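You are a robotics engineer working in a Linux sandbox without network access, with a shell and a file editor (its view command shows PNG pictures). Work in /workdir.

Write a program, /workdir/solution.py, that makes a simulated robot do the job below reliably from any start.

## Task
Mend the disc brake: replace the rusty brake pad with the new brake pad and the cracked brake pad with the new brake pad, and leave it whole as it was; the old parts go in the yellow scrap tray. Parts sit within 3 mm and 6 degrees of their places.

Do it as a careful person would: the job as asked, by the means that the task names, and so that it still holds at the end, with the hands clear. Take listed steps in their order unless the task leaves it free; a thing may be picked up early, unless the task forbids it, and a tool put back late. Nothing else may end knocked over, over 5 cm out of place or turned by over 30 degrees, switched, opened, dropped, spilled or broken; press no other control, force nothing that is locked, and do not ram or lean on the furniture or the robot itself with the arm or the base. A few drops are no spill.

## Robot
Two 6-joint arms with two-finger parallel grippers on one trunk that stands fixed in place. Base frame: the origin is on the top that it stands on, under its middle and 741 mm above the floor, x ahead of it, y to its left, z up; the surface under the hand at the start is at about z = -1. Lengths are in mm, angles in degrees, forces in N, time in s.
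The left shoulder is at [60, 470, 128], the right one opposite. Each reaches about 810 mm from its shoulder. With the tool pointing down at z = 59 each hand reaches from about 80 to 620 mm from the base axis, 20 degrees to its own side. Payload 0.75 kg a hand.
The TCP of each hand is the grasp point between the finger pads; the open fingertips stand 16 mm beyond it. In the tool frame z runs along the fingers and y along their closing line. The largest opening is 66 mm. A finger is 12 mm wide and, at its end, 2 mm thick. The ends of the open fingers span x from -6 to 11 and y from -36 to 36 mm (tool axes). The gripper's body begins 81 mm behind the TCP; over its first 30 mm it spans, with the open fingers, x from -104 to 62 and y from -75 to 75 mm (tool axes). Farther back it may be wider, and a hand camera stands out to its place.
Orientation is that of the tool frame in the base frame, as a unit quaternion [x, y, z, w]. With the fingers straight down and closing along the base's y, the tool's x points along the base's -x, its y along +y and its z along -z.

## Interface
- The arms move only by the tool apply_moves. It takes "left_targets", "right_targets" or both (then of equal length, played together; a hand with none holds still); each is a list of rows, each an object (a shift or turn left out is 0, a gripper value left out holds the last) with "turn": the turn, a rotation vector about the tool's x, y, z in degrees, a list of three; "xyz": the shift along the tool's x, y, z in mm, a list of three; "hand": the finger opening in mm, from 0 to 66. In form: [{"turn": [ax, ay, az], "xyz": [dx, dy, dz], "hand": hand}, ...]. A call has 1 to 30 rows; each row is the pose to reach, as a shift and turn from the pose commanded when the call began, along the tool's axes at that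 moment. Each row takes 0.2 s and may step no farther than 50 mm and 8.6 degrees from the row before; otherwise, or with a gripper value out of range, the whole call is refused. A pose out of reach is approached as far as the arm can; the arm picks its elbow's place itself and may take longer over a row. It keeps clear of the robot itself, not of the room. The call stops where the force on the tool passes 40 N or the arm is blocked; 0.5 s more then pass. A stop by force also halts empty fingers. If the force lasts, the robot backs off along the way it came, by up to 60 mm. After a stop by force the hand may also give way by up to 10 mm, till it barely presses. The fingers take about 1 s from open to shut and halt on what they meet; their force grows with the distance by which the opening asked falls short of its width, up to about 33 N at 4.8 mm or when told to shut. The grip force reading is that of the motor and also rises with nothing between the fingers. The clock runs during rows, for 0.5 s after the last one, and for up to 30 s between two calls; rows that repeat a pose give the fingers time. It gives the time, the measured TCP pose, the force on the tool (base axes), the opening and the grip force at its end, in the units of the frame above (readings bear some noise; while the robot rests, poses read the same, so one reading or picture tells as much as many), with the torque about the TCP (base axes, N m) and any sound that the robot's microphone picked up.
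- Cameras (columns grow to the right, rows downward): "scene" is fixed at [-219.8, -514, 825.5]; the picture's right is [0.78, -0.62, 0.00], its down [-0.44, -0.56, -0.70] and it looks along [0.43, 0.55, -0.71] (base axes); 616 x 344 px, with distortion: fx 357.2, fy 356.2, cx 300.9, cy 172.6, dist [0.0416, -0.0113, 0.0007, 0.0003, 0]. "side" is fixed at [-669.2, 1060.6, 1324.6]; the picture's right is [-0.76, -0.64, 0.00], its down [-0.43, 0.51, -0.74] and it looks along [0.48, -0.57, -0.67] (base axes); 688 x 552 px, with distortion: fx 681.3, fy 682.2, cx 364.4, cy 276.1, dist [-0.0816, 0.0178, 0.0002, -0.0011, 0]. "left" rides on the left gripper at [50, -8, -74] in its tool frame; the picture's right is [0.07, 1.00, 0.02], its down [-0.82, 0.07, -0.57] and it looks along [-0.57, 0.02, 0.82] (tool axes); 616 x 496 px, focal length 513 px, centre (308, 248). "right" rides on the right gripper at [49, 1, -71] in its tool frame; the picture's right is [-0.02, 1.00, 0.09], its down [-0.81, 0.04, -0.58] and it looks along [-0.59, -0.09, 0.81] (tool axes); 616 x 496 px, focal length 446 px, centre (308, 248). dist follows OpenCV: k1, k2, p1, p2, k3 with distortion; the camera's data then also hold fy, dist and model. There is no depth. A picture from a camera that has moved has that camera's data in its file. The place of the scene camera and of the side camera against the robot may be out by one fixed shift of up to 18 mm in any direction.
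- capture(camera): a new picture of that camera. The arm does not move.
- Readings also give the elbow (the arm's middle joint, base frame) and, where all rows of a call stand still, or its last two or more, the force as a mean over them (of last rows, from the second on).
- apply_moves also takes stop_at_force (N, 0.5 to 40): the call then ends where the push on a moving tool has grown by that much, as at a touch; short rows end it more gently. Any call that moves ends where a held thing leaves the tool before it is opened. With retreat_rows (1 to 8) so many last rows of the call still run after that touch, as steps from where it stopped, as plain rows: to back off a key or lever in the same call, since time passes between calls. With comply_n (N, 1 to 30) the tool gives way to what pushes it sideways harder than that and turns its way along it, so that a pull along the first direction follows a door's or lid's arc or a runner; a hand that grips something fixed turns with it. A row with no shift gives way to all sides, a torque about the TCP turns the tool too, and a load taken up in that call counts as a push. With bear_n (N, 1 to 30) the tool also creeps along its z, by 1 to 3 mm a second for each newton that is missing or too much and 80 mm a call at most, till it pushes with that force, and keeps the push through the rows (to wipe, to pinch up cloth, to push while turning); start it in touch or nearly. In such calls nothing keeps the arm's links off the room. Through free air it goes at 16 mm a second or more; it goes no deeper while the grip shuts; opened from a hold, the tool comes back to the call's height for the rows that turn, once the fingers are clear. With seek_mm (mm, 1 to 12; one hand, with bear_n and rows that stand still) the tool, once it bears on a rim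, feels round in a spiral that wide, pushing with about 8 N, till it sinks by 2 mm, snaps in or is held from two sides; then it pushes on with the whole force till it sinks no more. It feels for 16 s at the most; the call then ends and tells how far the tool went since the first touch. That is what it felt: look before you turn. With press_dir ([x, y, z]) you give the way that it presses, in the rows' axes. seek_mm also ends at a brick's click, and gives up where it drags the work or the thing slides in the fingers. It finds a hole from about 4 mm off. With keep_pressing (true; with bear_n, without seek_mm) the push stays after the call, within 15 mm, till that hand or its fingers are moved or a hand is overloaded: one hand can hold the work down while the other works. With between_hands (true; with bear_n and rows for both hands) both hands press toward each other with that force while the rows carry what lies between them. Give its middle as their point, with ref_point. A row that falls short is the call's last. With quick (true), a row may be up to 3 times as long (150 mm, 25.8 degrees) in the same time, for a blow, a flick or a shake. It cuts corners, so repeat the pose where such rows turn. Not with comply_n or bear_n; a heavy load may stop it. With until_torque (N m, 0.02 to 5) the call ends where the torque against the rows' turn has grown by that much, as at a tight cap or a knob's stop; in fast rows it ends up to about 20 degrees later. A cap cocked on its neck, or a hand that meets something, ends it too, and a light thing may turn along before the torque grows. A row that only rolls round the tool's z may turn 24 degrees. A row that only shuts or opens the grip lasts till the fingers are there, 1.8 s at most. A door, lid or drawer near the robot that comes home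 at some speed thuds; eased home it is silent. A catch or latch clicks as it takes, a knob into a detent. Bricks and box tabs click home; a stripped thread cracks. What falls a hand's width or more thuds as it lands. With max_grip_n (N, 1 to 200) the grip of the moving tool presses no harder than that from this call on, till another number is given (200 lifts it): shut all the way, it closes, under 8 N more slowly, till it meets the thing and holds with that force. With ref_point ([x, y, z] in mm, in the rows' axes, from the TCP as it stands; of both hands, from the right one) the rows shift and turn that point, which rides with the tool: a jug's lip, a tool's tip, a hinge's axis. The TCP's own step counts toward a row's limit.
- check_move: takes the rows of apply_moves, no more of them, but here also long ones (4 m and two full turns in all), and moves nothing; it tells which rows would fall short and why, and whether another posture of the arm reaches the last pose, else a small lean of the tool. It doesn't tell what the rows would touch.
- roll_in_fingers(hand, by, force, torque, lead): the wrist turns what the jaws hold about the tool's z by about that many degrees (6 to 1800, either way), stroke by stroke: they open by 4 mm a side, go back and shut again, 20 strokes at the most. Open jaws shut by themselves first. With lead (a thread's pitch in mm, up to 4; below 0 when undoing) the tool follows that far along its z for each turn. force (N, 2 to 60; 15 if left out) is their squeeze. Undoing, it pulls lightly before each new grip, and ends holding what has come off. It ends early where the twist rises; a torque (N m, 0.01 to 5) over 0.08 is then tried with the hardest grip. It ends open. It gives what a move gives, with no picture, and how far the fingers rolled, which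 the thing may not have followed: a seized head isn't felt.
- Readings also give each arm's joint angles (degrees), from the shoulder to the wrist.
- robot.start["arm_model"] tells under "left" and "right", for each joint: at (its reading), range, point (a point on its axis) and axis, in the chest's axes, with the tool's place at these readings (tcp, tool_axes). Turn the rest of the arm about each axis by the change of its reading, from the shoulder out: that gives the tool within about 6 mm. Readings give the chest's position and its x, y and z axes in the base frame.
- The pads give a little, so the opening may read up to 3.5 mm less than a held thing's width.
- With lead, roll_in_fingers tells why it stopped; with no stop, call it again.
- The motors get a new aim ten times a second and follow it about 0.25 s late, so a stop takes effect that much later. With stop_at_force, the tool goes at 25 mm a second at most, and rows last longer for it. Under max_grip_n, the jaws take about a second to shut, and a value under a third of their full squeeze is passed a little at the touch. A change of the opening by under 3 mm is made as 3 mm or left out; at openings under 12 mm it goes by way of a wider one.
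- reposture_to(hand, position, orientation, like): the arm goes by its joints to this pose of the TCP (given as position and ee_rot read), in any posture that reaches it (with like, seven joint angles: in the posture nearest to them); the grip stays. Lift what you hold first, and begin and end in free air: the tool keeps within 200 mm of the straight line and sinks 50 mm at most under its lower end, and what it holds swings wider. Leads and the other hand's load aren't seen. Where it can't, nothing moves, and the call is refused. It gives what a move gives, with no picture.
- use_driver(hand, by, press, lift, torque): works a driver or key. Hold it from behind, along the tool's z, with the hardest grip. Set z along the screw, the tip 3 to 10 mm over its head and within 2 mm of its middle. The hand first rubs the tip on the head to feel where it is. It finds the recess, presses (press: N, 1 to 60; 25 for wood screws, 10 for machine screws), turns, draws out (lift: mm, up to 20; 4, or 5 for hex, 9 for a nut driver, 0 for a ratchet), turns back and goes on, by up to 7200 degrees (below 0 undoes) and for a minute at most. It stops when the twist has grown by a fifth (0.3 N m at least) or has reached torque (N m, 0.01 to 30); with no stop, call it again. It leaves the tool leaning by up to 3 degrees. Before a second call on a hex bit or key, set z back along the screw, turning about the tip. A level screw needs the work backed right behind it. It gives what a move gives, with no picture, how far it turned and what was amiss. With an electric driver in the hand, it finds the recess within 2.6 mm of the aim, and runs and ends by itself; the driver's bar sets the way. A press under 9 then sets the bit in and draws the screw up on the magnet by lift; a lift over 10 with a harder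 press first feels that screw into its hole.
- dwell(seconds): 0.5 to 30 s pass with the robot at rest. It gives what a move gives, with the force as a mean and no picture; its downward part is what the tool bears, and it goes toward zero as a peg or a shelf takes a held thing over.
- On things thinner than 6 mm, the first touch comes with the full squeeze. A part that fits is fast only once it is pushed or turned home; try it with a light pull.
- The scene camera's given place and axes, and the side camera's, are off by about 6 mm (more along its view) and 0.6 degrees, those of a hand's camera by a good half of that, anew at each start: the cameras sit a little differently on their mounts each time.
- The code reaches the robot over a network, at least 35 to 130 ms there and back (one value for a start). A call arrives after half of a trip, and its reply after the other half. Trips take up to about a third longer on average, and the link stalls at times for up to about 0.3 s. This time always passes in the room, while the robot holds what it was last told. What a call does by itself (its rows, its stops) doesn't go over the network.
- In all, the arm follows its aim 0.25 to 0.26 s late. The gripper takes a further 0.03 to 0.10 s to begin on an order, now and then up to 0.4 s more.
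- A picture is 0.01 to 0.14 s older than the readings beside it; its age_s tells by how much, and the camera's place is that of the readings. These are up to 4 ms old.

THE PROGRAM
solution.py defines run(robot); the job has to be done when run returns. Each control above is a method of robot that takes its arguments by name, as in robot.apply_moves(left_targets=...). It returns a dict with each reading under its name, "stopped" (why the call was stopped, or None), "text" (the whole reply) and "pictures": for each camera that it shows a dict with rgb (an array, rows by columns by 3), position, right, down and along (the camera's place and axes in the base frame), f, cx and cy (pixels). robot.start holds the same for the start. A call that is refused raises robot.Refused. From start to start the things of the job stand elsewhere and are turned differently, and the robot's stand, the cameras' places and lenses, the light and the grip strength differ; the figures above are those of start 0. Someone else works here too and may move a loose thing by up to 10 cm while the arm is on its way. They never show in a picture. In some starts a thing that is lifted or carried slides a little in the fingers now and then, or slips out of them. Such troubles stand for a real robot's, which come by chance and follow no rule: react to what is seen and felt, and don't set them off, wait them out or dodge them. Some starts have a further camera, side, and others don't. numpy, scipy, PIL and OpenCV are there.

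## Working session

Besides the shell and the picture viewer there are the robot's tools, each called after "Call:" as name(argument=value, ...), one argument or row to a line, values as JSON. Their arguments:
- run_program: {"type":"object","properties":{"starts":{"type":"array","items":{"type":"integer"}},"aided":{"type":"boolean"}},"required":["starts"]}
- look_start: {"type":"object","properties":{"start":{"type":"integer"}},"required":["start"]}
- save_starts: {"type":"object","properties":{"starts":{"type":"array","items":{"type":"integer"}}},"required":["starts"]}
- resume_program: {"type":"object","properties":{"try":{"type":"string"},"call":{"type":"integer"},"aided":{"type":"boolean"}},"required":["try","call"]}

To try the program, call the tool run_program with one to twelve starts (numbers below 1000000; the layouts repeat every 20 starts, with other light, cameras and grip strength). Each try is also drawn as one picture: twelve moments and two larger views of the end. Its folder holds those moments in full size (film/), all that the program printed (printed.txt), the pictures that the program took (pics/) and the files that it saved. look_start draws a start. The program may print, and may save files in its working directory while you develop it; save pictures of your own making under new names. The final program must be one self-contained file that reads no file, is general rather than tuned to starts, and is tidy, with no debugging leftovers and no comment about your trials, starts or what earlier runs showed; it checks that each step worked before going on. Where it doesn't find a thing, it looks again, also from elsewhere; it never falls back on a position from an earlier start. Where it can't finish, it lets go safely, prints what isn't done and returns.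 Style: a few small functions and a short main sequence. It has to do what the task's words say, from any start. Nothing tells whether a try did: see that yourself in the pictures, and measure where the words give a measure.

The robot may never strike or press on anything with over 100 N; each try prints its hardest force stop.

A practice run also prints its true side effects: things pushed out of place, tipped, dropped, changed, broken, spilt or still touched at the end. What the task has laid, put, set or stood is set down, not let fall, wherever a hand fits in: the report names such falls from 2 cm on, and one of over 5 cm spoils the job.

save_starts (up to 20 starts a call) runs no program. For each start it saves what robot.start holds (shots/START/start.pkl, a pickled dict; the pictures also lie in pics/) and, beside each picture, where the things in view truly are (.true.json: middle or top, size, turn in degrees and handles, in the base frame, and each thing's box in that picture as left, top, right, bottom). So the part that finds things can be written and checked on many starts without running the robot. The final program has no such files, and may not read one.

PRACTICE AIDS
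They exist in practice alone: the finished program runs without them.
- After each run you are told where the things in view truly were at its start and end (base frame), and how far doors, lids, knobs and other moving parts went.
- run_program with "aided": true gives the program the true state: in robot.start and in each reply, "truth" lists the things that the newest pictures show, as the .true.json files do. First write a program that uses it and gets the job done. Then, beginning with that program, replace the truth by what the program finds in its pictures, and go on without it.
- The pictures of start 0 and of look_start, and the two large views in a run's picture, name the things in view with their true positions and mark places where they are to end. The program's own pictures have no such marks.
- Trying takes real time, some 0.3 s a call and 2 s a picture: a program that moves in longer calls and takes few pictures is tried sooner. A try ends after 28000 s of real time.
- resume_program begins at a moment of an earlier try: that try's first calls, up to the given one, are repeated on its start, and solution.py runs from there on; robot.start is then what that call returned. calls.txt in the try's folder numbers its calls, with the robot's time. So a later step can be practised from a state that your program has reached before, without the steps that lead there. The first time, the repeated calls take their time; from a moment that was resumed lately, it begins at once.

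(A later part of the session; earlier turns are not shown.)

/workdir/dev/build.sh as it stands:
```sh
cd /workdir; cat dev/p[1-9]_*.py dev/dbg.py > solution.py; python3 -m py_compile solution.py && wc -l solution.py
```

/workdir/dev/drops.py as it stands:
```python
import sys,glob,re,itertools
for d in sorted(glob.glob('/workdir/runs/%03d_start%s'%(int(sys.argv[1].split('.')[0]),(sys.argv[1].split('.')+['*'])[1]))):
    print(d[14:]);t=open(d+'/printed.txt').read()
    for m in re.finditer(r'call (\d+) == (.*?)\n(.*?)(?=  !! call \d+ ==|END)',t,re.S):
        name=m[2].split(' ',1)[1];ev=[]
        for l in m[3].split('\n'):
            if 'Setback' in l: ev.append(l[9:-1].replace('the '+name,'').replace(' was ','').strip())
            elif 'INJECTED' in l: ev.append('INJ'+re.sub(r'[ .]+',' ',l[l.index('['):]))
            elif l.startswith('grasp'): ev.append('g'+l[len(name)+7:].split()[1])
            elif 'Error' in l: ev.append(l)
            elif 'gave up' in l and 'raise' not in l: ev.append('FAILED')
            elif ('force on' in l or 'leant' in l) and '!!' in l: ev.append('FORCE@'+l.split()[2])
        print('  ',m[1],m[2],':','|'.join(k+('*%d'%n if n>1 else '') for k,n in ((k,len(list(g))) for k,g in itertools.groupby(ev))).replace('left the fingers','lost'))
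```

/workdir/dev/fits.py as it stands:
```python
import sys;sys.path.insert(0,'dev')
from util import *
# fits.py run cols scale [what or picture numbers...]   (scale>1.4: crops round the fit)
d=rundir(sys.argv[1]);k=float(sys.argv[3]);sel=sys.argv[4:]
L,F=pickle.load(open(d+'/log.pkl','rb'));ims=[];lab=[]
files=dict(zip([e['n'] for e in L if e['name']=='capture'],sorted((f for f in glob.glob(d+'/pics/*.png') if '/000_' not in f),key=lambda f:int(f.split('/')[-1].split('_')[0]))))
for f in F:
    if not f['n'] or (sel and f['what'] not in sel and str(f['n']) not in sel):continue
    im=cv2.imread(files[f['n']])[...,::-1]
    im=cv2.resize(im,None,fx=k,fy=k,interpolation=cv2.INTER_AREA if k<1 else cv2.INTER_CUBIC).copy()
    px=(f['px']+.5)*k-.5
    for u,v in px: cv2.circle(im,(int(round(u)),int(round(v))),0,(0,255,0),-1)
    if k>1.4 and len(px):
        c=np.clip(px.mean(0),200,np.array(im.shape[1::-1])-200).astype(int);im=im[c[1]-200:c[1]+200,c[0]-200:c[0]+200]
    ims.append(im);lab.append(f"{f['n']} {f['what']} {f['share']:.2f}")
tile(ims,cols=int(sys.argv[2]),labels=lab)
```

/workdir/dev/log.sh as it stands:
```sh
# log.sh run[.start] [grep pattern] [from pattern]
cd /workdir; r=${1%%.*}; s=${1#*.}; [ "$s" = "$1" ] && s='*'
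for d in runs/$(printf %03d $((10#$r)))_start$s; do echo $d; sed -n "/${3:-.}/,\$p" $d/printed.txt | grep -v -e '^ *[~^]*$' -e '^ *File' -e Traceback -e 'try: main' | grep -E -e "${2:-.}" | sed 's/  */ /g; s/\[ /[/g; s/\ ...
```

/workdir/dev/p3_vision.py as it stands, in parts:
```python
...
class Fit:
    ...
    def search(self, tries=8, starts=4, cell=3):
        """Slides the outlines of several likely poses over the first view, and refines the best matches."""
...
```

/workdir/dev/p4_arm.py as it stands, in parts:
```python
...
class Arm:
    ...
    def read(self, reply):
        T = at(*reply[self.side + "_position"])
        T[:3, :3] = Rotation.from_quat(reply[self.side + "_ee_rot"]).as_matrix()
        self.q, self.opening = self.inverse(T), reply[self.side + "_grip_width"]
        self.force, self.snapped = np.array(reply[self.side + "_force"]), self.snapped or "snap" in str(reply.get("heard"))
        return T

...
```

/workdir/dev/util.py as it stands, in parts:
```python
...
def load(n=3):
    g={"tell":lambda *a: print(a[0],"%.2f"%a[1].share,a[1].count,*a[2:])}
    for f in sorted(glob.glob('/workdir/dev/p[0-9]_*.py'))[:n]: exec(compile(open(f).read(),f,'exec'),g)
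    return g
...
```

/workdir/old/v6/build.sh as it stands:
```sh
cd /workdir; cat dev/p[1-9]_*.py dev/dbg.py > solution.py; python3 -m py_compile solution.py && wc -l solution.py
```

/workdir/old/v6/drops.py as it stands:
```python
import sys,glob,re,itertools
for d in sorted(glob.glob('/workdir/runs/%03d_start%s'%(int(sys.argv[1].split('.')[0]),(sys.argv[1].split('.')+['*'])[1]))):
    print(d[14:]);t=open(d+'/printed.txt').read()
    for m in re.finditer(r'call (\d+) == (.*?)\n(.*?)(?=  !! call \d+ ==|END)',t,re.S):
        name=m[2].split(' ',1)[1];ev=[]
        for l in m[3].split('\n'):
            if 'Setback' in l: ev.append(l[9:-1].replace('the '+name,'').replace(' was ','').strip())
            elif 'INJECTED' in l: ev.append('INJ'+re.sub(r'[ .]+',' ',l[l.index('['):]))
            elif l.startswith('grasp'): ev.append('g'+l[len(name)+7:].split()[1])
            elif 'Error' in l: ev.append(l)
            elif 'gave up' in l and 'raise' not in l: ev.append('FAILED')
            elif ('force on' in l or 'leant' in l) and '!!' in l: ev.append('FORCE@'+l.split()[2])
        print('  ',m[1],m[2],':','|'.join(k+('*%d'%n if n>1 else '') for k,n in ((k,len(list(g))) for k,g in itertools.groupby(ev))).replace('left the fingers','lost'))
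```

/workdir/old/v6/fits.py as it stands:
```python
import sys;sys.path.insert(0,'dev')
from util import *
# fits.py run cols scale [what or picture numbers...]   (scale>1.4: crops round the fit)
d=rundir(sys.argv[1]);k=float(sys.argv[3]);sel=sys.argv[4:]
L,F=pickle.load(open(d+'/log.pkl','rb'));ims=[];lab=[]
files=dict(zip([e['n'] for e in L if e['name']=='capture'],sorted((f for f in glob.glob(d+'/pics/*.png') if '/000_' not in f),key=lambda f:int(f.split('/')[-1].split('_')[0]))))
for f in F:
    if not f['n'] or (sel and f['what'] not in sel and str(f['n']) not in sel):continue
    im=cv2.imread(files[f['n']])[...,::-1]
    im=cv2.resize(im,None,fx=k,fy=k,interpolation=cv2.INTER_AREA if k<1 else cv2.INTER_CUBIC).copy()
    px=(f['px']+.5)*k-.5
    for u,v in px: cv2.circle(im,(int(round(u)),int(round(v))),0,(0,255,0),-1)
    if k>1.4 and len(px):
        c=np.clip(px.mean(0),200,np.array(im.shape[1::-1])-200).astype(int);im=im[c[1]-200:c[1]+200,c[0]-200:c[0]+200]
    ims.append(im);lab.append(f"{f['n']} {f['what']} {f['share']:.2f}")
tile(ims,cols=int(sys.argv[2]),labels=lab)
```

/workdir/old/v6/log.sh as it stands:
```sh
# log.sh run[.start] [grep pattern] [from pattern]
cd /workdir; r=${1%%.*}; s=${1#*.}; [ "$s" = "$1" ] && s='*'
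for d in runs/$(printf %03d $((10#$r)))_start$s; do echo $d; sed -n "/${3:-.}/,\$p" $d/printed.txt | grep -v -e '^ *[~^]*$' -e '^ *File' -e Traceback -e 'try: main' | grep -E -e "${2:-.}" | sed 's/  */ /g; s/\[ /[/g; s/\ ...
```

```bash
cd /workdir && cat > /tmp/tight.py <<'E'
import glob,re,sys
for d in sorted(glob.glob('runs/0*_start*')):
    if int(d[5:8])<21: continue
    try: t=open(d+'/printed.txt').read()
    except: continue
    parts=re.split(r'== (\w+ [a-z ]+)',t)
    out=[]
    for name,body in zip(parts[1::2],parts[2::2]):
        if 'pin' in name or 'cover' in name:
            f=[float(x) for x in re.findall(r'shove \d+ ([\d.]+)',body)]
            out.append('%s %4.0f b%d s%d'%(name.strip().replace('pad ','')[:11],max(f,default=0),body.count('blocked'),body.count('Setback')))
    b=re.search(r'brake (\[.*?\])',t)
    print(d[5:], ' | '.join(out), re.sub(' +',' ',b.group(1)) if b else '')
E
python3 /tmp/tight.py
```

```text
021_start0  [163.9 -9.2 136.2 0. 0. 10.3]
021_start10  [206.9 5.9 137.8 0. 0. 8.2]
021_start11  [302.5 -65.4 135.7 0. 0. -3.6]
021_start14  [204.4 -6.3 122.5 0. 0. 2.3]
021_start15  [302.7 -17.5 130.7 0. 0. 9.6]
021_start6  [257.2 19. 129.7 0. 0. 14. ]
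022_start1  [232.7 -26.7 125.7 0. 0. 10.4]
022_start12  [251.1 -29.6 132.1 0. 0. -13.2]
022_start16  [275.8 1.1 132.6 0. 0. -10.8]
022_start2  [234.1 -94.7 127.3 0. 0. -14.7]
022_start3  [324.2 24.1 128.5 0. 0. 3.4]
023_start1  [232.8 -26.4 125.5 0. 0. 10.4]
023_start12  [251.3 -30. 131.8 0. 0. -13.2]
023_start15  [302.9 -17.7 130.9 0. 0. 9.6]
023_start16  [275.8 1.1 132.6 0. 0. -10.8]
023_start18  [ 265.8 -118.8 134.9 0. 0. -4.7]
023_start19  [324.4 3.8 127. 0. 0. -0.3]
023_start2  [234.1 -94.8 127.5 0. 0. -14.7]
023_start3  [324.4 23.8 128.6 0. 0. 3.3]
023_start7  [214.9 -19.5 136.1 0. 0. -1.4]
024_start22 park cover    2 b0 s1 | park pin   17 b0 s1 | install pin    0 b0 s6 | install cov    0 b0 s6 [233.5 -94.3 127.9 0. 0. -14.6]
024_start25 park cover    4 b0 s1 | park pin   23 b0 s1 | install pin    2 b0 s6 | install cov    2 b0 s6 [ 274.2 -109.7 136.8 0. 0. -8.6]
024_start28 park cover    3 b0 s1 | park pin   16 b0 s1 | install pin    3 b0 s6 | install cov    0 b0 s6 [320.1 32.3 139. 0. 0. 6.8]
024_start31 park cover    4 b0 s1 | park pin   20 b0 s1 | install pin    2 b0 s6 | install cov    8 b0 s6 [302.5 -65.4 135.6 0. 0. -3.7]
025_start20 park cover    3 b0 s1 [164.3 -9.8 136.1 0. 0. 10.3]
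025_start23 park cover    4 b0 s1 | park pin   12 b0 s1 [324.3 23.9 128.7 0. 0. 3.3]
025_start24 park cover    4 b0 s3 [270.2 1.7 128.5 0. 0. -12.8]
025_start27 park cover    3 b0 s1 [215.3 -19.9 136. 0. 0. -1.5]
025_start29 park cover    3 b0 s1 | park pin   16 b0 s1 [290.6 8.4 132.2 0. 0. -6.5]
025_start33 park cover    4 b0 s1 | park pin   18 b0 s1 [311.8 48.1 129.7 0. 0. 12.2]
026_start23 park cover    2 b0 s2 | park pin   13 b0 s1 [323.9 24.1 128.8 0. 0. 3.3]
026_start24 park cover    3 b0 s1 | park pin   12 b0 s1 [270.1 1.5 128.7 0. 0. -12.8]
026_start27 park cover    3 b0 s1 | park pin   12 b0 s6 [215.2 -19.8 136.1 0. 0. -1.5]
026_start29 park cover    5 b0 s1 | park pin   15 b0 s2 [290.9 8.6 131.9 0. 0. -6.5]
026_start33 park cover    4 b0 s1 | park pin   19 b0 s1 [312.1 48.1 129.4 0. 0. 12.2]
026_start34 park cover    4 b0 s2 | park pin   13 b0 s1 [204.7 -6.4 122.7 0. 0. 2.3]
027_start2  [234.3 -94.6 127.6 0. 0. -14.7]
027_start40  [164.7 -8.9 136. 0. 0. 10.3]
027_start41  [232.8 -26. 125.2 0. 0. 10.4]
027_start44  [270.2 1.6 129.3 0. 0. -12.8]
027_start45  [ 274. -109.5 136.7 0. 0. -8.4]
027_start46  [256.3 18.8 129.9 0. 0. 14. ]
027_start48  [319.8 31.8 139.1 0. 0. 6.8]
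027_start49  [290.7 9.5 131.8 0. 0. -6.5]
027_start50  [207. 5.9 137.6 0. 0. 8.1]
027_start51  [302.6 -65.8 135.4 0. 0. -3.6]
028_start2  [234.3 -94.6 127.4 0. 0. -14.7]
028_start49  [290.8 9.4 131.8 0. 0. -6.5]
028_start52  [251.2 -30.2 132. 0. 0. -13.2]
028_start53  [312.4 48.3 129.5 0. 0. 12. ]
028_start54  [205.5 -6.5 122.7 0. 0. 2.3]
028_start55  [303.1 -17.8 130.6 0. 0. 9.5]
028_start56  [276.1 0.1 132.8 0. 0. -10.9]
028_start57  [338.7 -8.9 133.7 0. 0. 2.5]
028_start58  [ 266.5 -119.3 135. 0. 0. -4.7]
028_start59  [324. 4. 127. 0. 0. -0.1]
029_start52  [251.4 -30.3 132.1 0. 0. -13.3]
029_start60  [164.5 -9.3 135.5 0. 0. 10.3]
029_start61  [232.4 -25.7 125.5 0. 0. 10.5]
029_start62  [234. -95.1 127.2 0. 0. -14.7]
029_start63  [324.4 24.1 128.9 0. 0. 3.2]
029_start64  [270. 0.8 129. 0. 0. -12.9]
029_start65  [ 274.1 -110.1 136.9 0. 0. -8.5]
029_start66  [256.9 18. 129.6 0. 0. 13.8]
029_start67  [215.4 -19.6 136. 0. 0. -1.5]
029_start68  [319.8 31.8 139.1 0. 0. 6.8]
030_start69 park cover    2 b0 s0 | park pin   34 b49 s2 | install pin   34 b28 s3 | install cov   14 b0 s1 [290.6 9.3 132.1 0. 0. -6.5]
030_start70 park cover    4 b0 s0 | park pin   18 b0 s0 [206.8 5.3 138.1 0. 0. 8.2]
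030_start71 park cover    3 b0 s0 | park pin   20 b0 s0 [302.6 -65.9 135.7 0. 0. -3.6]
030_start73 park cover    2 b0 s0 | park pin   16 b0 s0 | install pin   18 b0 s1 | install cov   12 b0 s1 [311.7 47.6 129.7 0. 0. 12.1]
030_start74 park cover    4 b0 s0 | park pin   16 b0 s0 [205.1 -6.5 122.8 0. 0. 2.2]
030_start75 park cover    3 b0 s0 | park pin   14 b0 s0 | install pin   16 b0 s1 | install cov   13 b0 s1 [303.6 -17.4 130.4 0. 0. 9.5]
```

```bash
cd /workdir && cat > /tmp/tight.py <<'E'
import glob,re,sys
for d in sorted(glob.glob('runs/0*_start*')):
    if int(d[5:8]) not in (21,22,23,27,28,29): continue
    try: t=open(d+'/printed.txt').read()
    except: continue
    runs=[];cur=[]
    for l in t.split('\n'):
        m=re.match(r'\s+shove \d+ ([\d.]+)',l)
        if m: cur.append(float(m.group(1)))
        elif '!!' not in l and cur:
            if max(cur)>8.5: runs.append(round(max(cur)))
            cur=[]
    print(d[5:], runs, 'blocked',t.count('blocked'), 'setbacks', t.count('Setback'))
E
python3 /tmp/tight.py; grep -l bear_n dev/*.py old/*.py old/*/*.py; grep -l bear_n runs/*/calls.txt | head
```

```text
021_start0 [17, 18, 17, 12] blocked 0 setbacks 2
021_start10 [15, 13, 18, 12] blocked 0 setbacks 1
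021_start11 [13, 13, 11, 11] blocked 0 setbacks 0
021_start14 [14, 11, 26, 18] blocked 6 setbacks 3
021_start15 [18, 16, 18] blocked 0 setbacks 6
021_start6 [13, 14, 13, 26] blocked 0 setbacks 1
022_start1 [15, 13] blocked 0 setbacks 7
022_start12 [21, 18] blocked 1 setbacks 7
022_start16 [16, 13] blocked 0 setbacks 7
022_start2 [19, 18] blocked 0 setbacks 7
022_start3 [14, 15] blocked 0 setbacks 7
023_start1 [17, 14, 9, 13] blocked 0 setbacks 0
023_start12 [16, 18, 19] blocked 0 setbacks 0
023_start15 [19, 16, 17, 11] blocked 0 setbacks 0
023_start16 [12, 12, 14, 14] blocked 0 setbacks 0
023_start18 [13, 12, 15] blocked 0 setbacks 1
023_start19 [15, 16, 18, 10] blocked 0 setbacks 2
023_start2 [20, 16] blocked 0 setbacks 7
023_start3 [16, 15, 16] blocked 0 setbacks 0
023_start7 [24, 19, 18, 12] blocked 1 setbacks 0
027_start2 [18, 18] blocked 0 setbacks 9
027_start40 [19, 15, 9, 14] blocked 0 setbacks 0
027_start41 [14, 15, 12, 14] blocked 0 setbacks 0
027_start44 [14, 13, 14, 12] blocked 0 setbacks 0
027_start45 [23, 19, 26] blocked 2 setbacks 0
027_start46 [21, 21, 21] blocked 0 setbacks 0
027_start48 [14, 14, 17, 26] blocked 0 setbacks 0
027_start49 [19, 18, 9] blocked 0 setbacks 9
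027_start50 [16, 14, 9, 15] blocked 0 setbacks 0
027_start51 [18, 18, 18] blocked 0 setbacks 0
028_start2 [19, 18, 20] blocked 0 setbacks 2
028_start49 [18, 20, 21, 10] blocked 3 setbacks 9
028_start52 [14, 13, 13] blocked 0 setbacks 9
028_start53 [17, 17, 18, 21] blocked 0 setbacks 0
028_start54 [14, 14, 13, 12] blocked 0 setbacks 0
028_start55 [14, 14, 16, 15] blocked 0 setbacks 0
028_start56 [11, 20, 18, 26, 17] blocked 13 setbacks 4
028_start57 [9, 10, 10] blocked 0 setbacks 0
028_start58 [14, 16, 16] blocked 0 setbacks 0
028_start59 [12, 11, 12, 17] blocked 0 setbacks 1
029_start52 [14, 13, 12, 9] blocked 0 setbacks 0
029_start60 [12, 12, 13, 10] blocked 0 setbacks 1
029_start61 [17, 18, 16, 13] blocked 0 setbacks 0
029_start62 [14, 12, 13] blocked 0 setbacks 5
029_start63 [10, 10, 9, 13] blocked 0 setbacks 0
029_start64 [16, 18, 24, 13] blocked 9 setbacks 0
029_start65 [15, 15, 18] blocked 0 setbacks 1
029_start66 [19, 16, 18] blocked 0 setbacks 0
029_start67 [10, 11, 11] blocked 0 setbacks 0
029_start68 [17, 17, 19, 15] blocked 0 setbacks 0
```

```bash
cd /workdir && python3 - <<'E'
import pickle,numpy as np
np.set_printoptions(precision=2,suppress=True,linewidth=200)
LOG,_=pickle.load(open('runs/030_start69/log.pkl','rb'))
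for e in LOG:
    if 92<=e['n']<=112:
        r=e['r'];rows=e['kw'].get('right_targets',[{}])
        print(e['n'],len(rows),np.array(rows[-1].get('xyz',[])),np.array(rows[-1].get('turn',[])),np.array(r['right_position']),np.array(r['right_force']),r['right_grip_width'],r['right_grip_force'],r['time_s'])
print([e['text'] for e in LOG if e['n']==108][0])
E
sed -n 100,112p runs/030_start69/calls.txt | cut -c1-150
```

```text
92 1 [ 1.91  5.36 -6.03] [-0.63 -0.34 -0.53] [241.5   4.8 153.3] [-0.5 -1.5  0.1] 36.0 0.1 136.8
93 5 [-0.78 -0.46 -0.21] [ 0.09 -0.2  -0.17] [241.6   5.3 153.6] [1.2 3.1 0.1] 15.1 31.3 138.4
94 2 [ 6.56  0.65 -2.68] [-0.37 -0.43  0.12] [241.8   5.6 153.2] [ 4.3  6.2 -0.6] 15.1 30.7 139.4
95 2 [ 7.06 -0.3   0.73] [ 0.28  1.02 -1.13] [241.8   5.4 153.2] [ 7.4  7.4 -0.1] 15.1 30.6 140.4
96 2 [ 4.59  3.19 -0.6 ] [-0.29  0.32 -0.41] [241.7   5.2 153.3] [ 8.4  5.1 -0.6] 15.1 31.2 141.3
97 2 [ 5.29 -1.96  2.02] [0.4  0.48 0.54] [241.7   5.1 153.3] [9.8 5.2 1.1] 15.1 30.7 142.3
98 2 [ 4.67  2.94 -0.49] [-0.26  0.33 -0.59] [241.7   5.1 153.4] [10.9  4.7 -0.1] 15.1 30.5 143.3
99 2 [4.97 0.34 0.84] [ 0.09  0.41 -0.33] [241.6   4.9 153.5] [11.6  5.  -1.2] 15.1 30.6 144.3
100 2 [ 4.59 -1.73  4.95] [ 0.58  0.51 -0.22] [241.5   4.9 153.5] [11.9  2.6  2.4] 15.1 30.5 145.3
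101 2 [ 5.67 -0.29 -1.92] [-0.05  0.37 -0.37] [241.5   4.7 153.5] [16.1  6.6 -1.4] 15.1 30.4 146.4
102 2 [4.28 0.92 3.57] [ 0.23  0.44 -0.55] [241.4   4.7 153.5] [14.5  3.   0.3] 15.1 31.1 147.3
103 2 [4.94 0.33 0.96] [ 0.1   0.4  -0.32] [241.3   4.7 153.6] [16.7  4.6  0.6] 15.1 31.0 148.4
104 2 [4.92 0.2  1.22] [ 0.13  0.4  -0.7 ] [241.2   4.6 153.6] [17.1  1.3 -0.3] 15.1 30.8 149.4
105 2 [4.35 0.09 4.07] [ 0.35  0.46 -0.28] [241.1   4.6 153.7] [15.5 -0.2  0.9] 15.1 30.8 150.4
106 2 [ 5.05 -0.98  1.83] [0.29 0.44 0.26] [240.8   4.6 153.7] [18.  -1.  -0.7] 15.1 30.4 151.4
107 2 [ 5.52  1.33 -2.64] [-0.26  0.3  -0.95] [240.6   4.6 153.8] [21.1  1.8  2.3] 15.1 30.9 152.3
108 2 [ 4.98 -1.08  1.29] [0.13 0.35 0.22] [241.    5.4 153.2] [-0.2  3.1  3. ] 15.1 30.9 153.5
109 3 [83.04  6.35 -0.02] [ 0.48  7.13 -5.43] [240.6   5.3 153.5] [1.  1.7 2.8] 15.1 30.8 154.9
110 3 [87.74  4.68  1.65] [ 0.85  7.37 -4.75] [240.3   5.4 153.6] [0.9 3.2 2. ] 15.1 30.8 156.3
111 3 [92.42  3.62  1.9 ] [ 0.91  7.75 -6.31] [239.1   5.5 153.7] [-0.1  2.3  3.6] 15.1 30.7 157.7
112 4 [95.81  4.4   5.35] [ 1.42  7.85 -4.98] [238.1   6.1 153.7] [0.8 2.6 3.1] 15.1 30.6 159.5
time_s: 153.5
left_position: [217.8, 282.7, 327.1]
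left_ee_rot: [0.401, 0.912, -0.038, 0.075]
left_force: [-0.3, -1.2, 1.2]
left_wrist_torque: [0.07, 0.04, 0.0]
left_grip_width: 66.0
left_grip_force: 0.0
left_joint angles: [49.8, -24.8, 0.0, 95.6, 0.1, 99.6, 2.3]
left_elbow: [13.9, 525.0, 425.0]
right_position: [241.0, 5.4, 153.2]
right_ee_rot: [0.069, 0.961, 0.267, 0.004]
right_force: [-0.2, 3.1, 3.0]
right_wrist_torque: [-0.12, -0.04, -0.11]
right_grip_width: 15.1
right_grip_force: 30.9
right_joint angles: [65.2, 12.5, 0.0, 93.7, 14.4, 45.4, 65.7]
right_elbow: [111.9, -358.0, 408.1]
right joints allow a turn about the tool's z of: [110.0, -240.0]
chest position: [0.0, 0.3, 128.0]
chest axes: [[1.0, 0.0, 0.0], [0.0, 1.0, 0.0], [0.0, 0.0, 1.0]]
stops so far: 1
stopped in row 2 (right hand): the arm was blocked; the commanded pose is now the measured one
100 145.3 s apply_moves
101 146.4 s apply_moves
102 147.3 s apply_moves
103 148.4 s apply_moves
104 149.4 s apply_moves
105 150.4 s apply_moves
106 151.4 s apply_moves
107 152.3 s apply_moves
108 153.5 s apply_moves
109 154.9 s apply_moves
110 156.3 s apply_moves
111 157.7 s apply_moves
112 159.5 s apply_moves
```

```bash
cd /workdir && cat > solution.py <<'E'
import numpy as np
np.set_printoptions(precision=1,suppress=True,linewidth=200)
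def show(r): print(r['time_s'],np.array(r['right_position']),np.array(r['right_force']),r['right_grip_width'],r.get('stopped'),r.get('heard'),[l for l in r.get('text','').split('\n') if not l.startswith(('left','right_','chest','time'))])
def run(robot):
    show(robot.start)
    for n in (22,26,30):
        r=robot.apply_moves(right_targets=[{"xyz":[0,0,0]}]*10,bear_n=n,press_dir=[1,0.06,0.1],keep_pressing=True); show(r)
    r=robot.apply_moves(right_targets=[{"xyz":[0,0,0]}]*3); show(r)
E
```

```text
(no output)
```

Call:
resume_program(
  try="030_start69",
  call=105,
  aided=true,
)

```text
start 69: the program ran to its end; ended at 157 s after 4 calls; force stops 0; side effects: brake pin is still touched; picture: runs/031_start69/film.png
truly, at the start (base frame, mm): new brake pad middle [206.0, -242.0, 49.0], turned -97.0 degrees; new brake pad middle [264.0, -249.0, 49.0], turned -97.0 degrees; pad pin middle [274.0, 12.0, 142.0], turned -97.0 degrees; pad cover middle [285.0, 10.0, 149.0], turned -97.0 degrees; rusty brake pad middle [273.0, 12.0, 139.0], turned -97.0 degrees; cracked brake pad middle [298.0, 9.0, 139.0], turned 83.0 degrees; yellow scrap tray top [309.0, 304.0, -3.0], turned -97.0 degrees; scrap tray middle [309.0, 304.0, 11.0], turned -97.0 degrees
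truly, at the end (base frame, mm): new brake pad middle [206.0, -242.0, 49.0], turned -97.0 degrees; new brake pad middle [264.0, -249.0, 49.0], turned -97.0 degrees; pad pin middle [273.0, 12.0, 141.0], turned -97.0 degrees; pad cover middle [407.0, -393.0, 10.0], turned 178.0 degrees; rusty brake pad middle [273.0, 12.0, 139.0], turned -97.0 degrees; cracked brake pad middle [298.0, 9.0, 139.0], turned 83.0 degrees; yellow scrap tray top [309.0, 304.0, -3.0], turned -97.0 degrees; scrap tray middle [309.0, 304.0, 11.0], turned -97.0 degrees
150.4 [240.9   4.5 153.8] [16.8 -0.8  1.8] 15.1 None None ["right joints allow a turn about the tool's z of: [110.0, -240.0]"]
152.1 [240.3   5.7 153. ] [1.  0.9 2.6] 15.1 stopped in row 6 (right hand): the arm was blocked; the commanded pose is now the measured one None ["right joints allow a turn about the tool's z of: [100.0, -240.0]", 'stops so far: 1', 'stopped in row 6 (right hand): the arm was blocked; the commanded pose is now the measured one']
154.7 [239.2   4.9 152. ] [16.6 -0.3  2.4] 15.5 None None ["right joints allow a turn about the tool's z of: [90.0, -250.0]", 'stops so far: 1']
156.1 [239.4   5.  151.2] [0.5 1.  2.9] 15.6 stopped in row 5 (right hand): the arm was blocked; the commanded pose is now the measured one None ["right joints allow a turn about the tool's z of: [90.0, -250.0]", 'stops so far: 2', 'stopped in row 5 (right hand): the arm was blocked; the commanded pose is now the measured one']
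157.3 [239.4   5.  151.2] [0.3 0.1 1. ] 15.6 None None ["right joints allow a turn about the tool's z of: [90.0, -250.0]", 'stops so far: 2']
```

```bash
cd /workdir && bash dev/build.sh; grep -v -e slack -e blocked runs/030_start69/printed.txt > /tmp/p.txt; cp runs/030_start69/printed.txt /tmp/orig69.txt; cp /tmp/p.txt runs/030_start69/printed.txt; bash dev/log.sh 30.69 'shove|grasp|Setback|!!|inspect |sight \[' 'park pad pin' | awk '/== scrap rusty/{skip=1} /== install pad pin/{skip=0} /== install pad cover/{skip=1} !skip' | cut -c1-700; cp /tmp/orig69.txt runs/030_start69/printed.txt
```

```text
1301 solution.py
runs/030_start69
 !! call 76 == park pad pin
0.0/6.7 0.0/13.9 0.0/21.0 0.0/3.8 1.0/8.3 
grasp pad pin 0 1 5 off [-1.1 -0.6 0.7 0.3 -0.7 -0.4] opening 15.1 16.4
0.0/-0.1 1.4/-0.1 2.7/-0.0 4.1/-0.0 5.5/-0.0 6.8/0.0 8.2/0.1 9.5/0.1 10.9/0.2 12.2/0.3 13.6/0.4 14.9/0.5 16.2/0.7 17.5/0.9 18.8/0.7 20.2/1.1 21.5/1.4 22.7/2.6 23.8/3.7 24.8/4.2 26.1/7.3 26.6/9.4 27.4/9.6 28.8/10.6 29.8/11.5 31.3/12.6 32.6/15.1 0.0/7.1 0.3/14.0 0.3/16.9 3.0/17.4 3.0/22.7 0.0/2.9 0.9/7.9 
grasp pad pin 0 0 5 off [1.1 -0.2 0.4 0.2 0.2 0.2] opening 14.3 7.3
Setback: the pad pin was missed.
152 inspect [4 -0.9 -0.4 0.2 -0.5 0.6] share 0.66 787 fill 0.88 pad pin [-7.9 0.1 -0 0.2 -0.5 0.6]
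0.0/7.6 0.0/16.3 1.5/25.4 0.0/5.2 2.0/5.3 2.0/5.4 
grasp pad pin 0 0 5 off [-1 -0.1 -1.8 0.3 -0.6 -0.1] opening 16.4 17.2
0.0/0.1 1.2/0.1 2.4/0.3 3.7/0.2 4.9/0.3 6.1/0.6 7.3/0.7 8.5/0.8 9.8/0.7 11.0/0.8 12.3/0.9 13.5/0.9 14.7/0.9 16.0/1.0 17.2/1.2 18.4/0.5 19.8/0.7 21.0/2.8 21.7/2.9 22.9/5.7 24.2/5.9 25.4/10.0 0.0/7.3 0.3/13.9 0.5/21.8 0.0/3.6 0.6/6.6 
grasp pad pin 0 0 5 off [0.6 0.3 -0.4 -0.2 0.2 0.3] opening 7.3 7.3
0.0/0.1 1.3/-0.0 2.7/0.0 4.1/0.1 5.4/0.0 6.8/0.1 8.2/0.2 9.5/0.3 10.9/0.3 12.3/0.4 13.6/0.4 15.0/0.4 16.3/0.6 17.7/0.7 19.0/0.3 20.4/0.4 21.8/0.7 23.1/1.4 24.2/1.6 25.6/2.0 26.9/2.1 28.2/2.6 29.4/3.3 30.6/3.8 31.8/4.3 33.1/4.8 34.0/5.5 34.0/6.8 34.0/7.5 34.0/8.1 34.0/8.9 34.0/9.2 34.0/11.6 34.0/11.9 
Setback: the pad pin does not come out.
263 inspect [-5.3 -0.1 -0.6 -0.6 -0.4 0.6] share 0.66 873 fill 0.89 pad pin [-29.2 -0.3 -0.2 -0.6 -0.5 0.6]
0.0/6.1 0.0/12.8 0.2/21.3 0.0/3.8 0.4/7.9 
grasp pad pin 0 0 5 off [0.4 0.2 0.2 -0.2 -0.2 -0.3] opening 7.1 7.3
0.0/0.1 1.3/0.1 2.7/0.2 4.0/0.3 5.4/0.3 6.8/0.5 8.1/0.6 9.4/0.7 10.7/0.6 12.1/0.8 13.5/0.9 14.8/0.9 16.2/1.0 17.5/1.0 18.9/1.6 20.0/1.7 21.4/1.9 22.7/2.1 24.0/2.4 25.3/2.8 26.5/3.7 27.6/4.9 28.7/8.7 29.1/120.8 0.0/7.0 0.0/13.5 0.0/16.5 2.0/16.6 2.0/16.7 
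 !! call 714 == install pad pin
0.0/6.6 0.0/13.5 0.3/20.9 0.0/4.9 2.0/8.1 
grasp pad pin 0 0 5 off [0.1 2.2 1.4 -0.2 0.3 -0.4] opening 15.0 16.4
 !! call 740 thud 
 !! call 741 INJECTED pad pin [320 -496 144.]
Setback: the pad pin left the fingers.
0.0/9.6 0.0/17.9 3.0/24.5 0.0/7.0 
grasp pad pin 0 0 5 off [-0.2 -0.1 -2.6 0 0.2 -0.3] opening 0.0 16.4
Setback: the pad pin was missed.
0.0/8.3 0.0/15.9 2.0/23.6 0.0/6.0 
grasp pad pin 0 1 5 off [2.4 2.5 -5.9 -0.5 0.3 0.1] opening 0.0 16.4
Setback: the pad pin was missed.
0.0/10.0 0.0/18.4 3.0/24.9 0.0/6.5 
grasp pad pin 0 2 5 off [-0.9 0.3 -0.1 -0.1 -0.2 0.2] opening 13.3 16.4
858 sight [-5.3 -3.8 12.7 0.2 1.8 -0.4] share 0.67 893 
 sight [-86.8 2.9 -7.8 0.2 0.9 1] 0.67 0.86
866 sight [0.7 2 -1.4 0.7 0.1 -0.4] share 0.71 885 
 sight [-81.8 1.2 1.9 -0.6 0 -0.1] 0.71 0.88
0.0/-0.1 0.3/4.5 0.1/5.8 0.8/11.7 0.0/15.8 0.2/20.9 0.2/25.7 0.3/29.9 0.5/30.2 1.8/30.6 3.1/31.6 4.2/31.7 5.5/32.1 6.8/33.0 7.9/33.1 8.0/39.1 7.7/39.3 8.0/39.2 8.0/39.3 
896 sight [0 0.9 -0.5 0.6 -0.6 0.2] share 0.66 804 
 sight [-35.7 0.4 0.2 -0.1 0.2 -0.4] 0.66 0.91
0.0/3.7 0.4/3.9 1.7/4.1 3.0/4.2 4.4/4.3 5.7/4.2 7.1/4.2 8.4/4.6 9.7/4.8 11.0/5.3 12.3/5.2 13.6/5.3 14.9/5.8 16.2/6.0 17.5/6.2 18.8/5.4 20.4/5.5 21.7/5.7 23.0/5.8 24.4/6.4 25.5/7.8 26.6/9.7 27.4/10.9 28.4/13.5 29.2/14.2 30.3/16.6 31.1/17.6 32.1/18.6 33.2/20.7 34.0/22.1 34.0/22.7 34.0/24.0 34.0/24.6 34.0/26.1 34.0/26.6 34.0/27.5 34.0/28.6 34.0/30.4 34.0/32.3 34.0/33.5 34.0/33.9 34.0/35.0 34.0/35.4 
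953 inspect [-4.7 0.3 0.1 -0.1 0.1 0.4] share 0.56 776 fill 0.88 pad pin [-4.7 0.1 0.1 -0.1 0.1 0.4]
0.0/4.4 0.1/4.5 1.7/4.6 3.3/4.8 4.8/4.6 6.6/4.8 8.1/5.1 9.7/4.8 11.3/4.9 13.0/5.0 14.4/5.1 16.3/5.4 17.6/6.6 
 !! call 979 snap 
19.0/9.0 
988 inspect [0.6 -0.1 -0.3 -0.1 -0.3 -0.1] share 0.64 647 fill 0.80 pad pin [0.7 -0.1 -0 -0 -0.4 -0.1]
```

```bash
cd /workdir && cat > /tmp/tray.py <<'E'
import pickle,numpy as np,sys,glob
from scipy.spatial.transform import Rotation as R
np.set_printoptions(precision=1,suppress=True,linewidth=200)
for d in sys.argv[1:]:
    LOG,_=pickle.load(open(f'runs/{d}/log.pkl','rb'))
    last=None;ln=0
    for e in LOG:
        tr=e['r'].get('truth')
        if not tr: continue
        for t in (tr if isinstance(tr,list) else sum(tr.values(),[])):
            if t.get('name')=='scrap tray':
                p=np.r_[t['middle'],t.get('turn',t.get('turned',0))]
                if last is not None and abs(p-last).max()>2: print(d,ln,e['n'],last,p)
                last,ln=p,e['n']
E
python3 - <<'E'
import pickle
LOG,_=pickle.load(open('/workdir/runs/030_start69/log.pkl','rb'))
print([e['r']['truth'] for e in LOG if e['r'].get('truth')][0])
E
python3 /tmp/tray.py 030_start69 030_start73 030_start75 028_start55
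```

```text
[{'name': 'new brake pad', 'centre': [206.0, -242.0, 49.0], 'size': [55.0, 14.0, 97.0], 'yaw': -97.0, 'tilt': 0, 'foot_top_z': [1.0, 98.0]}, {'name': 'new brake pad', 'centre': [264.0, -249.0, 49.0], 'size': [55.0, 14.0, 97.0], 'yaw': -97.0, 'tilt': 0, 'foot_top_z': [1.0, 98.0]}, {'name': 'pad pin', 'centre': [274.0, 12.0, 142.0], 'size': [14.0, 17.0, 100.0], 'yaw': -97.0, 'tilt': 90, 'foot_top_z': [133.0, 150.0]}, {'name': 'pad cover', 'centre': [285.0, 10.0, 149.0], 'size': [72.0, 48.0, 33.0], 'yaw': -97.0, 'tilt': 0, 'foot_top_z': [132.0, 165.0]}, {'name': 'rusty brake pad', 'centre': [273.0, 12.0, 139.0], 'size': [55.0, 14.0, 97.0], 'yaw': -97.0, 'tilt': 0, 'foot_top_z': [91.0, 187.0]}, {'name': 'cracked brake pad', 'centre': [298.0, 9.0, 139.0], 'size': [55.0, 14.0, 97.0], 'yaw': 83.0, 'tilt': 0, 'foot_top_z': [91.0, 187.0]}, {'name': 'yellow scrap tray', 'top': [309.0, 304.0, -3.0], 'size': [151.0, 136.0], 'yaw': -97.0}, {'name': 'scrap tray', 'centre': [309.0, 304.0, 11.0], 'size': [162.0, 147.0, 36.0], 'yaw': -97.0, 'tilt': 0, 'foot_top_z': [-7.0, 29.0]}]Traceback (most recent call last):
  File "/tmp/tray.py", line 12, in <module>
    p=np.r_[t['middle'],t.get('turn',t.get('turned',0))]
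            ~^^^^^^^^^^
KeyError: 'middle'
```

```bash
cd /workdir && sed -i "s/p=np.r_.*/p=np.r_[t['centre'],t['yaw']]/" /tmp/tray.py; python3 /tmp/tray.py 030_start69 030_start73 030_start75 028_start55; cp /tmp/tray.py dev/tray.py; for s in 69 73; do bash dev/log.sh 30.$s 'shove|grasp|Setback|!! c|^tray|confirm' 'scrap cracked' | awk '/== install/{exit} 1' | cut -c1-300; done
```

```text
030_start69 480 481 [310. 304.  11. -97.] [ 299.  298.   11. -103.]
030_start73 387 388 [259. 305.   7. -86.] [250. 300.   7. -89.]
030_start75 303 304 [255. 251.  11. -68.] [239. 242.  11. -80.]
030_start75 430 431 [239. 242.  11. -80.] [229. 232.  11. -85.]
028_start55 279 280 [255. 249.  11. -69.] [257. 243.  11. -71.]
runs/030_start69
 !! call 397 == scrap cracked pad
0.0/9.2 0.0/17.7 2.1/24.2 0.0/5.2 1.2/8.5 
grasp cracked pad 0 0 5 off [3.4 -0.8 0.9 0.4 0.9 -0.3] opening 3.7 4.6
0.0/6.6 0.0/14.4 0.0/20.9 0.0/27.2 0.0/32.2 0.0/39.9 0.0/43.4 0.9/49.0 
 !! call 425 thud 
 !! call 426 INJECTED cracked pad [312 31 321.]
Setback: the cracked pad left the fingers.
444 confirm [0.6 -1.7 -1.7 1.9 -0.5 0.7] share 0.74 1220 
444 confirm [1.1 -2 0.4 -2.9 -6.4 0.9] share 0.75 957 
444 confirm [0 0.3 0.5 0.1 0.6 -0.1] share 0.78 565 fill 0.98 206 [363.8 132.2 6.8] [1 0 0.]
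0.0/9.0 0.0/17.5 3.0/24.6 0.0/4.7 1.6/9.6 
grasp cracked pad 0 7 5 off [-1.6 3.9 1.8 -1.2 -0.2 -0.3] opening 20.9 21.6
tray [312.5 304.8] [164.6 150.3] 83
0.0/5.1 0.0/7.2 2.0/7.4 2.0/7.4 
tray [302.4 299.4] [165.5 149.9] 78
488 confirm [-0.1 0 0 4 0.4 1.6] share 0.74 1330 
488 confirm [0.2 -0.4 3.2 10 3 1.1] share 0.74 1110 
488 confirm [0.1 -0 0.4 -0.3 0.7 0.5] share 0.79 640 fill 0.74 174 [276.9 317.6 1.4] [1 -0 0.]
runs/030_start73
 !! call 219 == scrap cracked pad
0.0/9.1 0.0/15.2 1.2/21.5 0.0/-0.2 1.3/4.1 1.7/8.2 
grasp cracked pad 0 0 5 off [2.3 -0.4 0.7 -0.1 0.3 -0.1] opening 3.6 4.5
0.0/4.3 0.4/7.0 1.7/9.0 3.5/12.8 4.1/18.0 4.0/24.2 3.3/28.6 3.7/33.6 3.7/39.3 3.3/46.3 3.7/49.9 
 !! call 256 INJECTED cracked pad [326 78 322.]
Setback: the cracked pad left the fingers.
274 confirm [0.8 -3.2 -4.5 -3.4 2.7 -1.4] share 0.77 897 
274 confirm [1 -3 -4.8 -3.8 3 -1.3] share 0.53 1109 
274 confirm [-0.4 0 0 -0 0.8 -0.1] share 0.81 427 fill 0.98 181 [281.7 45.4 147.5] [-1 0.2 0.2]
0.0/8.4 0.0/15.4 0.9/21.9 0.0/1.9 1.4/7.3 
grasp cracked pad 0 0 5 off [-0.7 -1.6 0.2 0.2 -0.2 0.4] opening 0.0 4.5
Setback: the cracked pad was missed.
0.0/6.5 0.4/11.2 1.8/19.0 3.0/21.8 0.0/0.3 1.5/5.5 2.0/8.4 
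grasp cracked pad 0 0 5 off [0.8 -1 0.8 0 0.1 0] opening 0.0 4.5
Setback: the cracked pad was missed.
0.0/5.7 1.9/13.7 1.2/22.6 0.0/5.5 1.9/8.0 
grasp cracked pad 0 6 5 off [-0.2 0.2 0.9 -0.2 0.2 -0.5] opening 20.6 21.4
0.0/7.6 0.0/13.9 0.0/19.4 0.0/25.1 0.0/29.4 0.5/30.4 3.5/35.7 3.2/40.8 3.1/45.1 4.6/53.4 
tray [258.8 309.1] [156.5 173.5] 5
0.0/4.9 0.2/8.7 2.0/13.2 2.0/16.7 2.0/18.2 2.0/18.3 2.0/18.3 
tray [251.4 305] [156.3 174.5] 2
395 confirm [-0.1 -2 1 0.2 0.1 0.1] share 0.75 993 
395 confirm [0.2 -2.1 -4.8 -7.5 2 -0.2] share 0.51 1285 
395 confirm [-0.1 -0.4 -0.1 -0.2 0 0.2] share 0.82 517 fill 0.95 215 [216.7 314.6 2.9] [-1 0 -0.]
```

```bash
cd /workdir && bash dev/log.sh 30.74 'shove|grasp|Setback|!!|^tray|confirm.*fill|close|at call' 'install new' | cut -c1-260 | head -60; python3 dev/drops.py 30 | tail -22
```

```text
runs/030_start74
 !! call 434 == install new rear pad
439 confirm [-0 -0.1 -0 0.2 0.3 0.1] share 0.83 463 fill 0.91 183 [203 -272.6 44] [-0 -0 1.]
443 look_closer [-0.1 -0 0 0.5 -0.7 0.2] share 0.88 302 
 close 145.58668845102926 0.9816600047025629 [202.8 -272.7 44.1]
0.0/7.1 0.0/15.1 2.2/22.8 0.0/4.2 2.0/7.1 
grasp new rear pad 0 1 5 off [0.1 -0.4 0.5 0.2 -0.3 -0.1] opening 3.5 4.3
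 !! call 458 INJECTED new rear pad [195 -273 168.]
Setback: the new rear pad left the fingers.
 at call 459
476 confirm [0 -0 -0.2 -0.8 -0.9 -0.3] share 0.75 424 fill 0.97 160 [205.5 -150.7 4.1] [-1 -0.3 0]
483 look_closer [-0.3 0.1 -0.9 0.5 0.8 0.2] share 0.88 435 
 close 180.657925379242 0.9525534226729445 [205.5 -151.1 3.9]
0.0/8.6 0.0/15.7 2.0/18.4 3.0/18.6 3.0/18.7 
Setback: something is in the way to the new rear pad.
 at call 490
508 confirm [0.3 0.3 0.6 -0.1 0.1 0.2] share 0.77 424 fill 0.96 160 [204.6 -149.5 0.3] [-1 -0.3 0]
515 look_closer [-1.2 1.1 -0.3 -1.1 -2.4 -0.6] share 0.78 344 
 close 108.12381869361336 0.9716523685192092 [204.8 -150.3 4.5]
0.0/7.8 0.0/11.5 
 !! call 520 time_s: 784.9 | left_position: [210.2, 287.8, 327.2] | left_ee_rot: [0.374, 0.925, -0.05, 0.047] | left_force: [0.2, -2.7, 1.9] | left_wrist_torque: [-0.02, -0.07, 0.11] | left_grip_width: 66.0 | left_grip_f
3.0/11.7 3.0/12.0 
Setback: something is in the way to the new rear pad.
 at call 522
539 confirm [0.1 0.1 0.2 -0.2 0.1 0] share 0.75 424 fill 0.96 162 [204.8 -150.3 1.9] [-1 -0.3 -0]
546 look_closer [-0.2 0.7 -1.5 0.1 0.7 0] share 0.90 449 
 close 164.03819997703707 0.9643048715072903 [205.4 -151 3.6]
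0.0/5.8 0.2/13.0 0.0/17.7 3.0/17.9 3.0/17.9 
Setback: something is in the way to the new rear pad.
 at call 554
572 confirm [0.2 0.2 0.5 -0.1 0.1 0.1] share 0.75 424 fill 0.97 159 [204.8 -149.8 1] [-1 -0.3 0]
581 look_closer [-1.1 0.8 -0.3 -1 -2.7 -0.7] share 0.80 344 
 close 115.2332540777925 0.9708334382792232 [205 -150.7 4.3]
0.0/7.1 0.7/11.7 
 !! call 586 time_s: 924.9 | left_position: [210.7, 287.9, 327.8] | left_ee_rot: [0.373, 0.926, -0.048, 0.047] | left_force: [1.7, -3.8, 2.4] | left_wrist_torque: [-0.01, 0.03, 0.12] | left_grip_width: 66.0 | left_grip_f
3.0/11.8 3.0/11.8 
Setback: something is in the way to the new rear pad.
 at call 588
 !! call 593 time_s: 933.8 | left_position: [212.9, 288.0, 327.8] | left_ee_rot: [0.374, 0.925, -0.052, 0.049] | left_force: [2.6, -3.0, 2.0] | left_wrist_torque: [0.04, 0.08, -0.05] | left_grip_width: 66.0 | left_grip_f
 !! call 594 time_s: 934.8 | left_position: [212.9, 288.0, 327.8] | left_ee_rot: [0.374, 0.925, -0.052, 0.049] | left_force: [2.1, -1.3, 2.5] | left_wrist_torque: [0.08, 0.07, -0.02] | left_grip_width: 66.0 | left_grip_f
 !! call 596 time_s: 936.6 | left_position: [212.9, 288.0, 327.8] | left_ee_rot: [0.374, 0.925, -0.052, 0.049] | left_force: [2.6, -1.7, 3.3] | left_wrist_torque: [0.08, 0.07, -0.04] | left_grip_width: 66.0 | left_grip_f
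 !! call 597 time_s: 937.5 | left_position: [212.9, 288.0, 327.8] | left_ee_rot: [0.374, 0.925, -0.052, 0.049] | left_force: [2.3, -1.0, 2.8] | left_wrist_torque: [0.01, 0.09, -0.01] | left_grip_width: 66.0 | left_grip_f
 !! call 598 time_s: 938.3 | left_position: [212.9, 288.0, 327.8] | left_ee_rot: [0.374, 0.925, -0.052, 0.049] | left_force: [2.0, -1.4, 2.4] | left_wrist_torque: [0.02, 0.05, -0.01] | left_grip_width: 66.0 | left_grip_f
 !! call 599 time_s: 939.1 | left_position: [212.9, 288.0, 327.8] | left_ee_rot: [0.374, 0.925, -0.052, 0.049] | left_force: [2.4, -1.9, 3.4] | left_wrist_torque: [0.03, 0.07, -0.02] | left_grip_width: 66.0 | left_grip_f
 !! slack 599 [4.1 -3.6 -4.4 4.9 5.1 -5.5]
Setback: the right arm was stopped.
 at call 599
 !! call 603 time_s: 944.6 | left_position: [211.9, 287.0, 326.6] | left_ee_rot: [0.375, 0.925, -0.051, 0.046] | left_force: [2.8, -2.0, 3.6] | left_wrist_torque: [0.02, 0.05, -0.07] | left_grip_width: 66.0 | left_grip_f
 !! call 604 time_s: 946.0 | left_position: [211.9, 287.0, 326.6] | left_ee_rot: [0.375, 0.925, -0.051, 0.046] | left_force: [3.2, -2.0, 2.8] | left_wrist_torque: [0.07, 0.08, -0.09] | left_grip_width: 66.0 | left_grip_f
616 confirm [0.2 0.1 0.4 -0.2 0.1 0] share 0.76 424 fill 0.96 165 [204.9 -149.7 1.3] [-1 -0.3 -0]
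 !! beyond range [89.9 54.6 73.9 -40.1 125.2 -107.9]
 !! call 621 stopped in row 16 (right hand): the force on the tool passed its limit at 45 N (the readin 
 !! slack 621 [2.7 17.3 -4.4 0.2 0.3 -15.4]
Setback: the right arm was stopped.
 at call 621
 !! beyond range [93.4 40.6 63.4 -43.1 133.1 -100.8]
 !! call 626 time_s: 1006.2 | left_position: [213.7, 284.7, 328.2] | left_ee_rot: [0.375, 0.924, -0.053, 0.051] | left_force: [1.6, -1.0, 3.2] | left_wrist_torque: [0.0, 0.06, -0.06] | left_grip_width: 66.0 | left_grip_f
 !! slack 628 [3.6 1.3 -3 -1.6 0.4 2]
Setback: the right arm was stopped.
 at call 628
   75 park pad pin : g1|g0
   160 scrap rusty pad : g1
   219 scrap cracked pad : g0|INJ[326 78 322 ]|lost|g0|missed|g0|missed|g6
   395 install new rear pad : g3|INJ[ 370 -204 229 ]|lost|g3
   526 install new front pad : g7|INJ[188 -95 108 ]|lost|has moved|g7|g0
   720 install pad pin : g0|INJ[ 339 -502 24 ]|lost|g0
   860 install pad cover : g0|INJ[ 403 -387 67 ]|lost|g0
030_start74
   29 park pad cover : g0
   76 park pad pin : g0*2
   168 scrap rusty pad : g1
   231 scrap cracked pad : g0|INJ[216 -3 229 ]|lost|is out of reach|g1|g0
   434 install new rear pad : g1|INJ[ 195 -273 168 ]|lost|something is in the way to*4|the right armstopped|FORCE@621|the right armstopped*2|FORCE@651|the right armstopped|FAILED
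030_start75
   29 park pad cover : g0
   72 park pad pin : g0*2
   149 scrap rusty pad : g1
   211 scrap cracked pad : g0|INJ[330 2 298 ]|lost|has moved|not found|is out of reach|g6
   438 install new rear pad : g1|INJ[ 368 -280 187 ]|lost|g6|g1
   583 install new front pad : g0|INJ[ 288 -265 195 ]|lost|is out of reach*4|g0
   796 install pad pin : g0|INJ[ 328 -530 83 ]|lost|g0
   925 install pad cover : g0|INJ[ 418 -421 108 ]|lost|g0
```

```bash
cd /workdir && python3 - <<'E'
import pickle,numpy as np
LOG,_=pickle.load(open('runs/030_start74/log.pkl','rb'))
for e in LOG:
    if e['n'] in (489,520,553,593,599,621,626):
        print(e['n'],[l for l in e['text'].split('\n') if not l.startswith(('left','chest','time','right_wr','right_gr','right joints'))])
E
python3 dev/fits.py 30.74 2 1 475 476 483 515
```

```text
489 ['right_position: [166.9, -130.0, 27.3]', 'right_ee_rot: [0.314, 0.896, 0.032, 0.312]', 'right_force: [-2.3, -4.5, 13.2]', 'right_joint angles: [91.4, 18.2, 0.0, 115.3, -39.9, 63.7, 153.7]', 'right_elbow: [56.1, -319.9, 394.1]']
520 ['right_position: [162.2, -126.0, 28.9]', 'right_ee_rot: [0.888, -0.313, 0.336, -0.04]', 'right_force: [-3.1, -4.3, 11.8]', 'right_joint angles: [93.4, 19.5, 0.0, 114.4, -42.1, 65.9, -23.2]', 'right_elbow: [51.0, -313.9, 390.9]', "right hand out of reach, approached as far as the arm can: row 2 (row 2: the arm would meet the robot's body; short by 5.0 mm and 1.0 degrees)"]
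553 ['right_position: [167.5, -128.2, 27.8]', 'right_ee_rot: [0.313, 0.896, 0.037, 0.313]', 'right_force: [-3.0, -6.3, 14.5]', 'right_joint angles: [91.4, 18.2, 0.0, 115.3, -40.4, 63.4, 154.0]', 'right_elbow: [56.0, -320.0, 394.0]']
593 ['right_position: [152.6, -125.7, 54.7]', 'right_ee_rot: [0.879, -0.321, 0.35, -0.033]', 'right_force: [-0.3, -1.0, -2.3]', 'right_joint angles: [95.3, 17.6, 0.0, 111.9, -40.6, 72.2, -24.2]', 'right_elbow: [46.0, -323.1, 395.9]', "right hand out of reach, approached as far as the arm can: row 3 (row 3: the arm would meet the robot's body; short by 14.0 mm and 0.0 degrees)"]
599 ['right_position: [152.3, -122.7, 53.7]', 'right_ee_rot: [0.881, -0.322, 0.344, -0.04]', 'right_force: [-1.1, 2.3, -2.5]', 'right_joint angles: [95.2, 17.6, 0.0, 111.9, -40.7, 71.2, -23.9]', 'right_elbow: [46.9, -323.1, 396.1]', "right hand out of reach, approached as far as the arm can: row 1 (row 1: the arm would meet the robot's body; short by 7.0 mm and 1.0 degrees)"]
621 ['right_position: [165.3, -122.4, 142.8]', 'right_ee_rot: [0.817, 0.004, 0.335, 0.469]', 'right_force: [-1.7, 2.0, 3.3]', 'right_joint angles: [90.6, 36.6, 0.0, 77.7, -41.2, 124.2, -94.4]', 'right_elbow: [57.9, -242.9, 333.0]', 'stops so far: 1, the hardest at 45 N', 'stopped in row 16 (right hand): the force on the tool passed its limit at 45 N (the readings are from after the stop); the commanded pose is now the measured one']
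626 ['right_position: [130.1, -94.2, 171.2]', 'right_ee_rot: [0.832, 0.076, 0.374, 0.403]', 'right_force: [-0.1, -6.4, 0.1]', 'right_joint angles: [97.6, 34.1, 0.0, 73.9, -45.3, 122.9, -99.7]', 'right_elbow: [30.9, -254.0, 343.0]', "right hand out of reach, approached as far as the arm can: row 5 (row 5: the arm would meet the robot's body; short by 11.0 mm and 2.0 degrees)", 'stops so far: 1, the hardest at 45 N']
```

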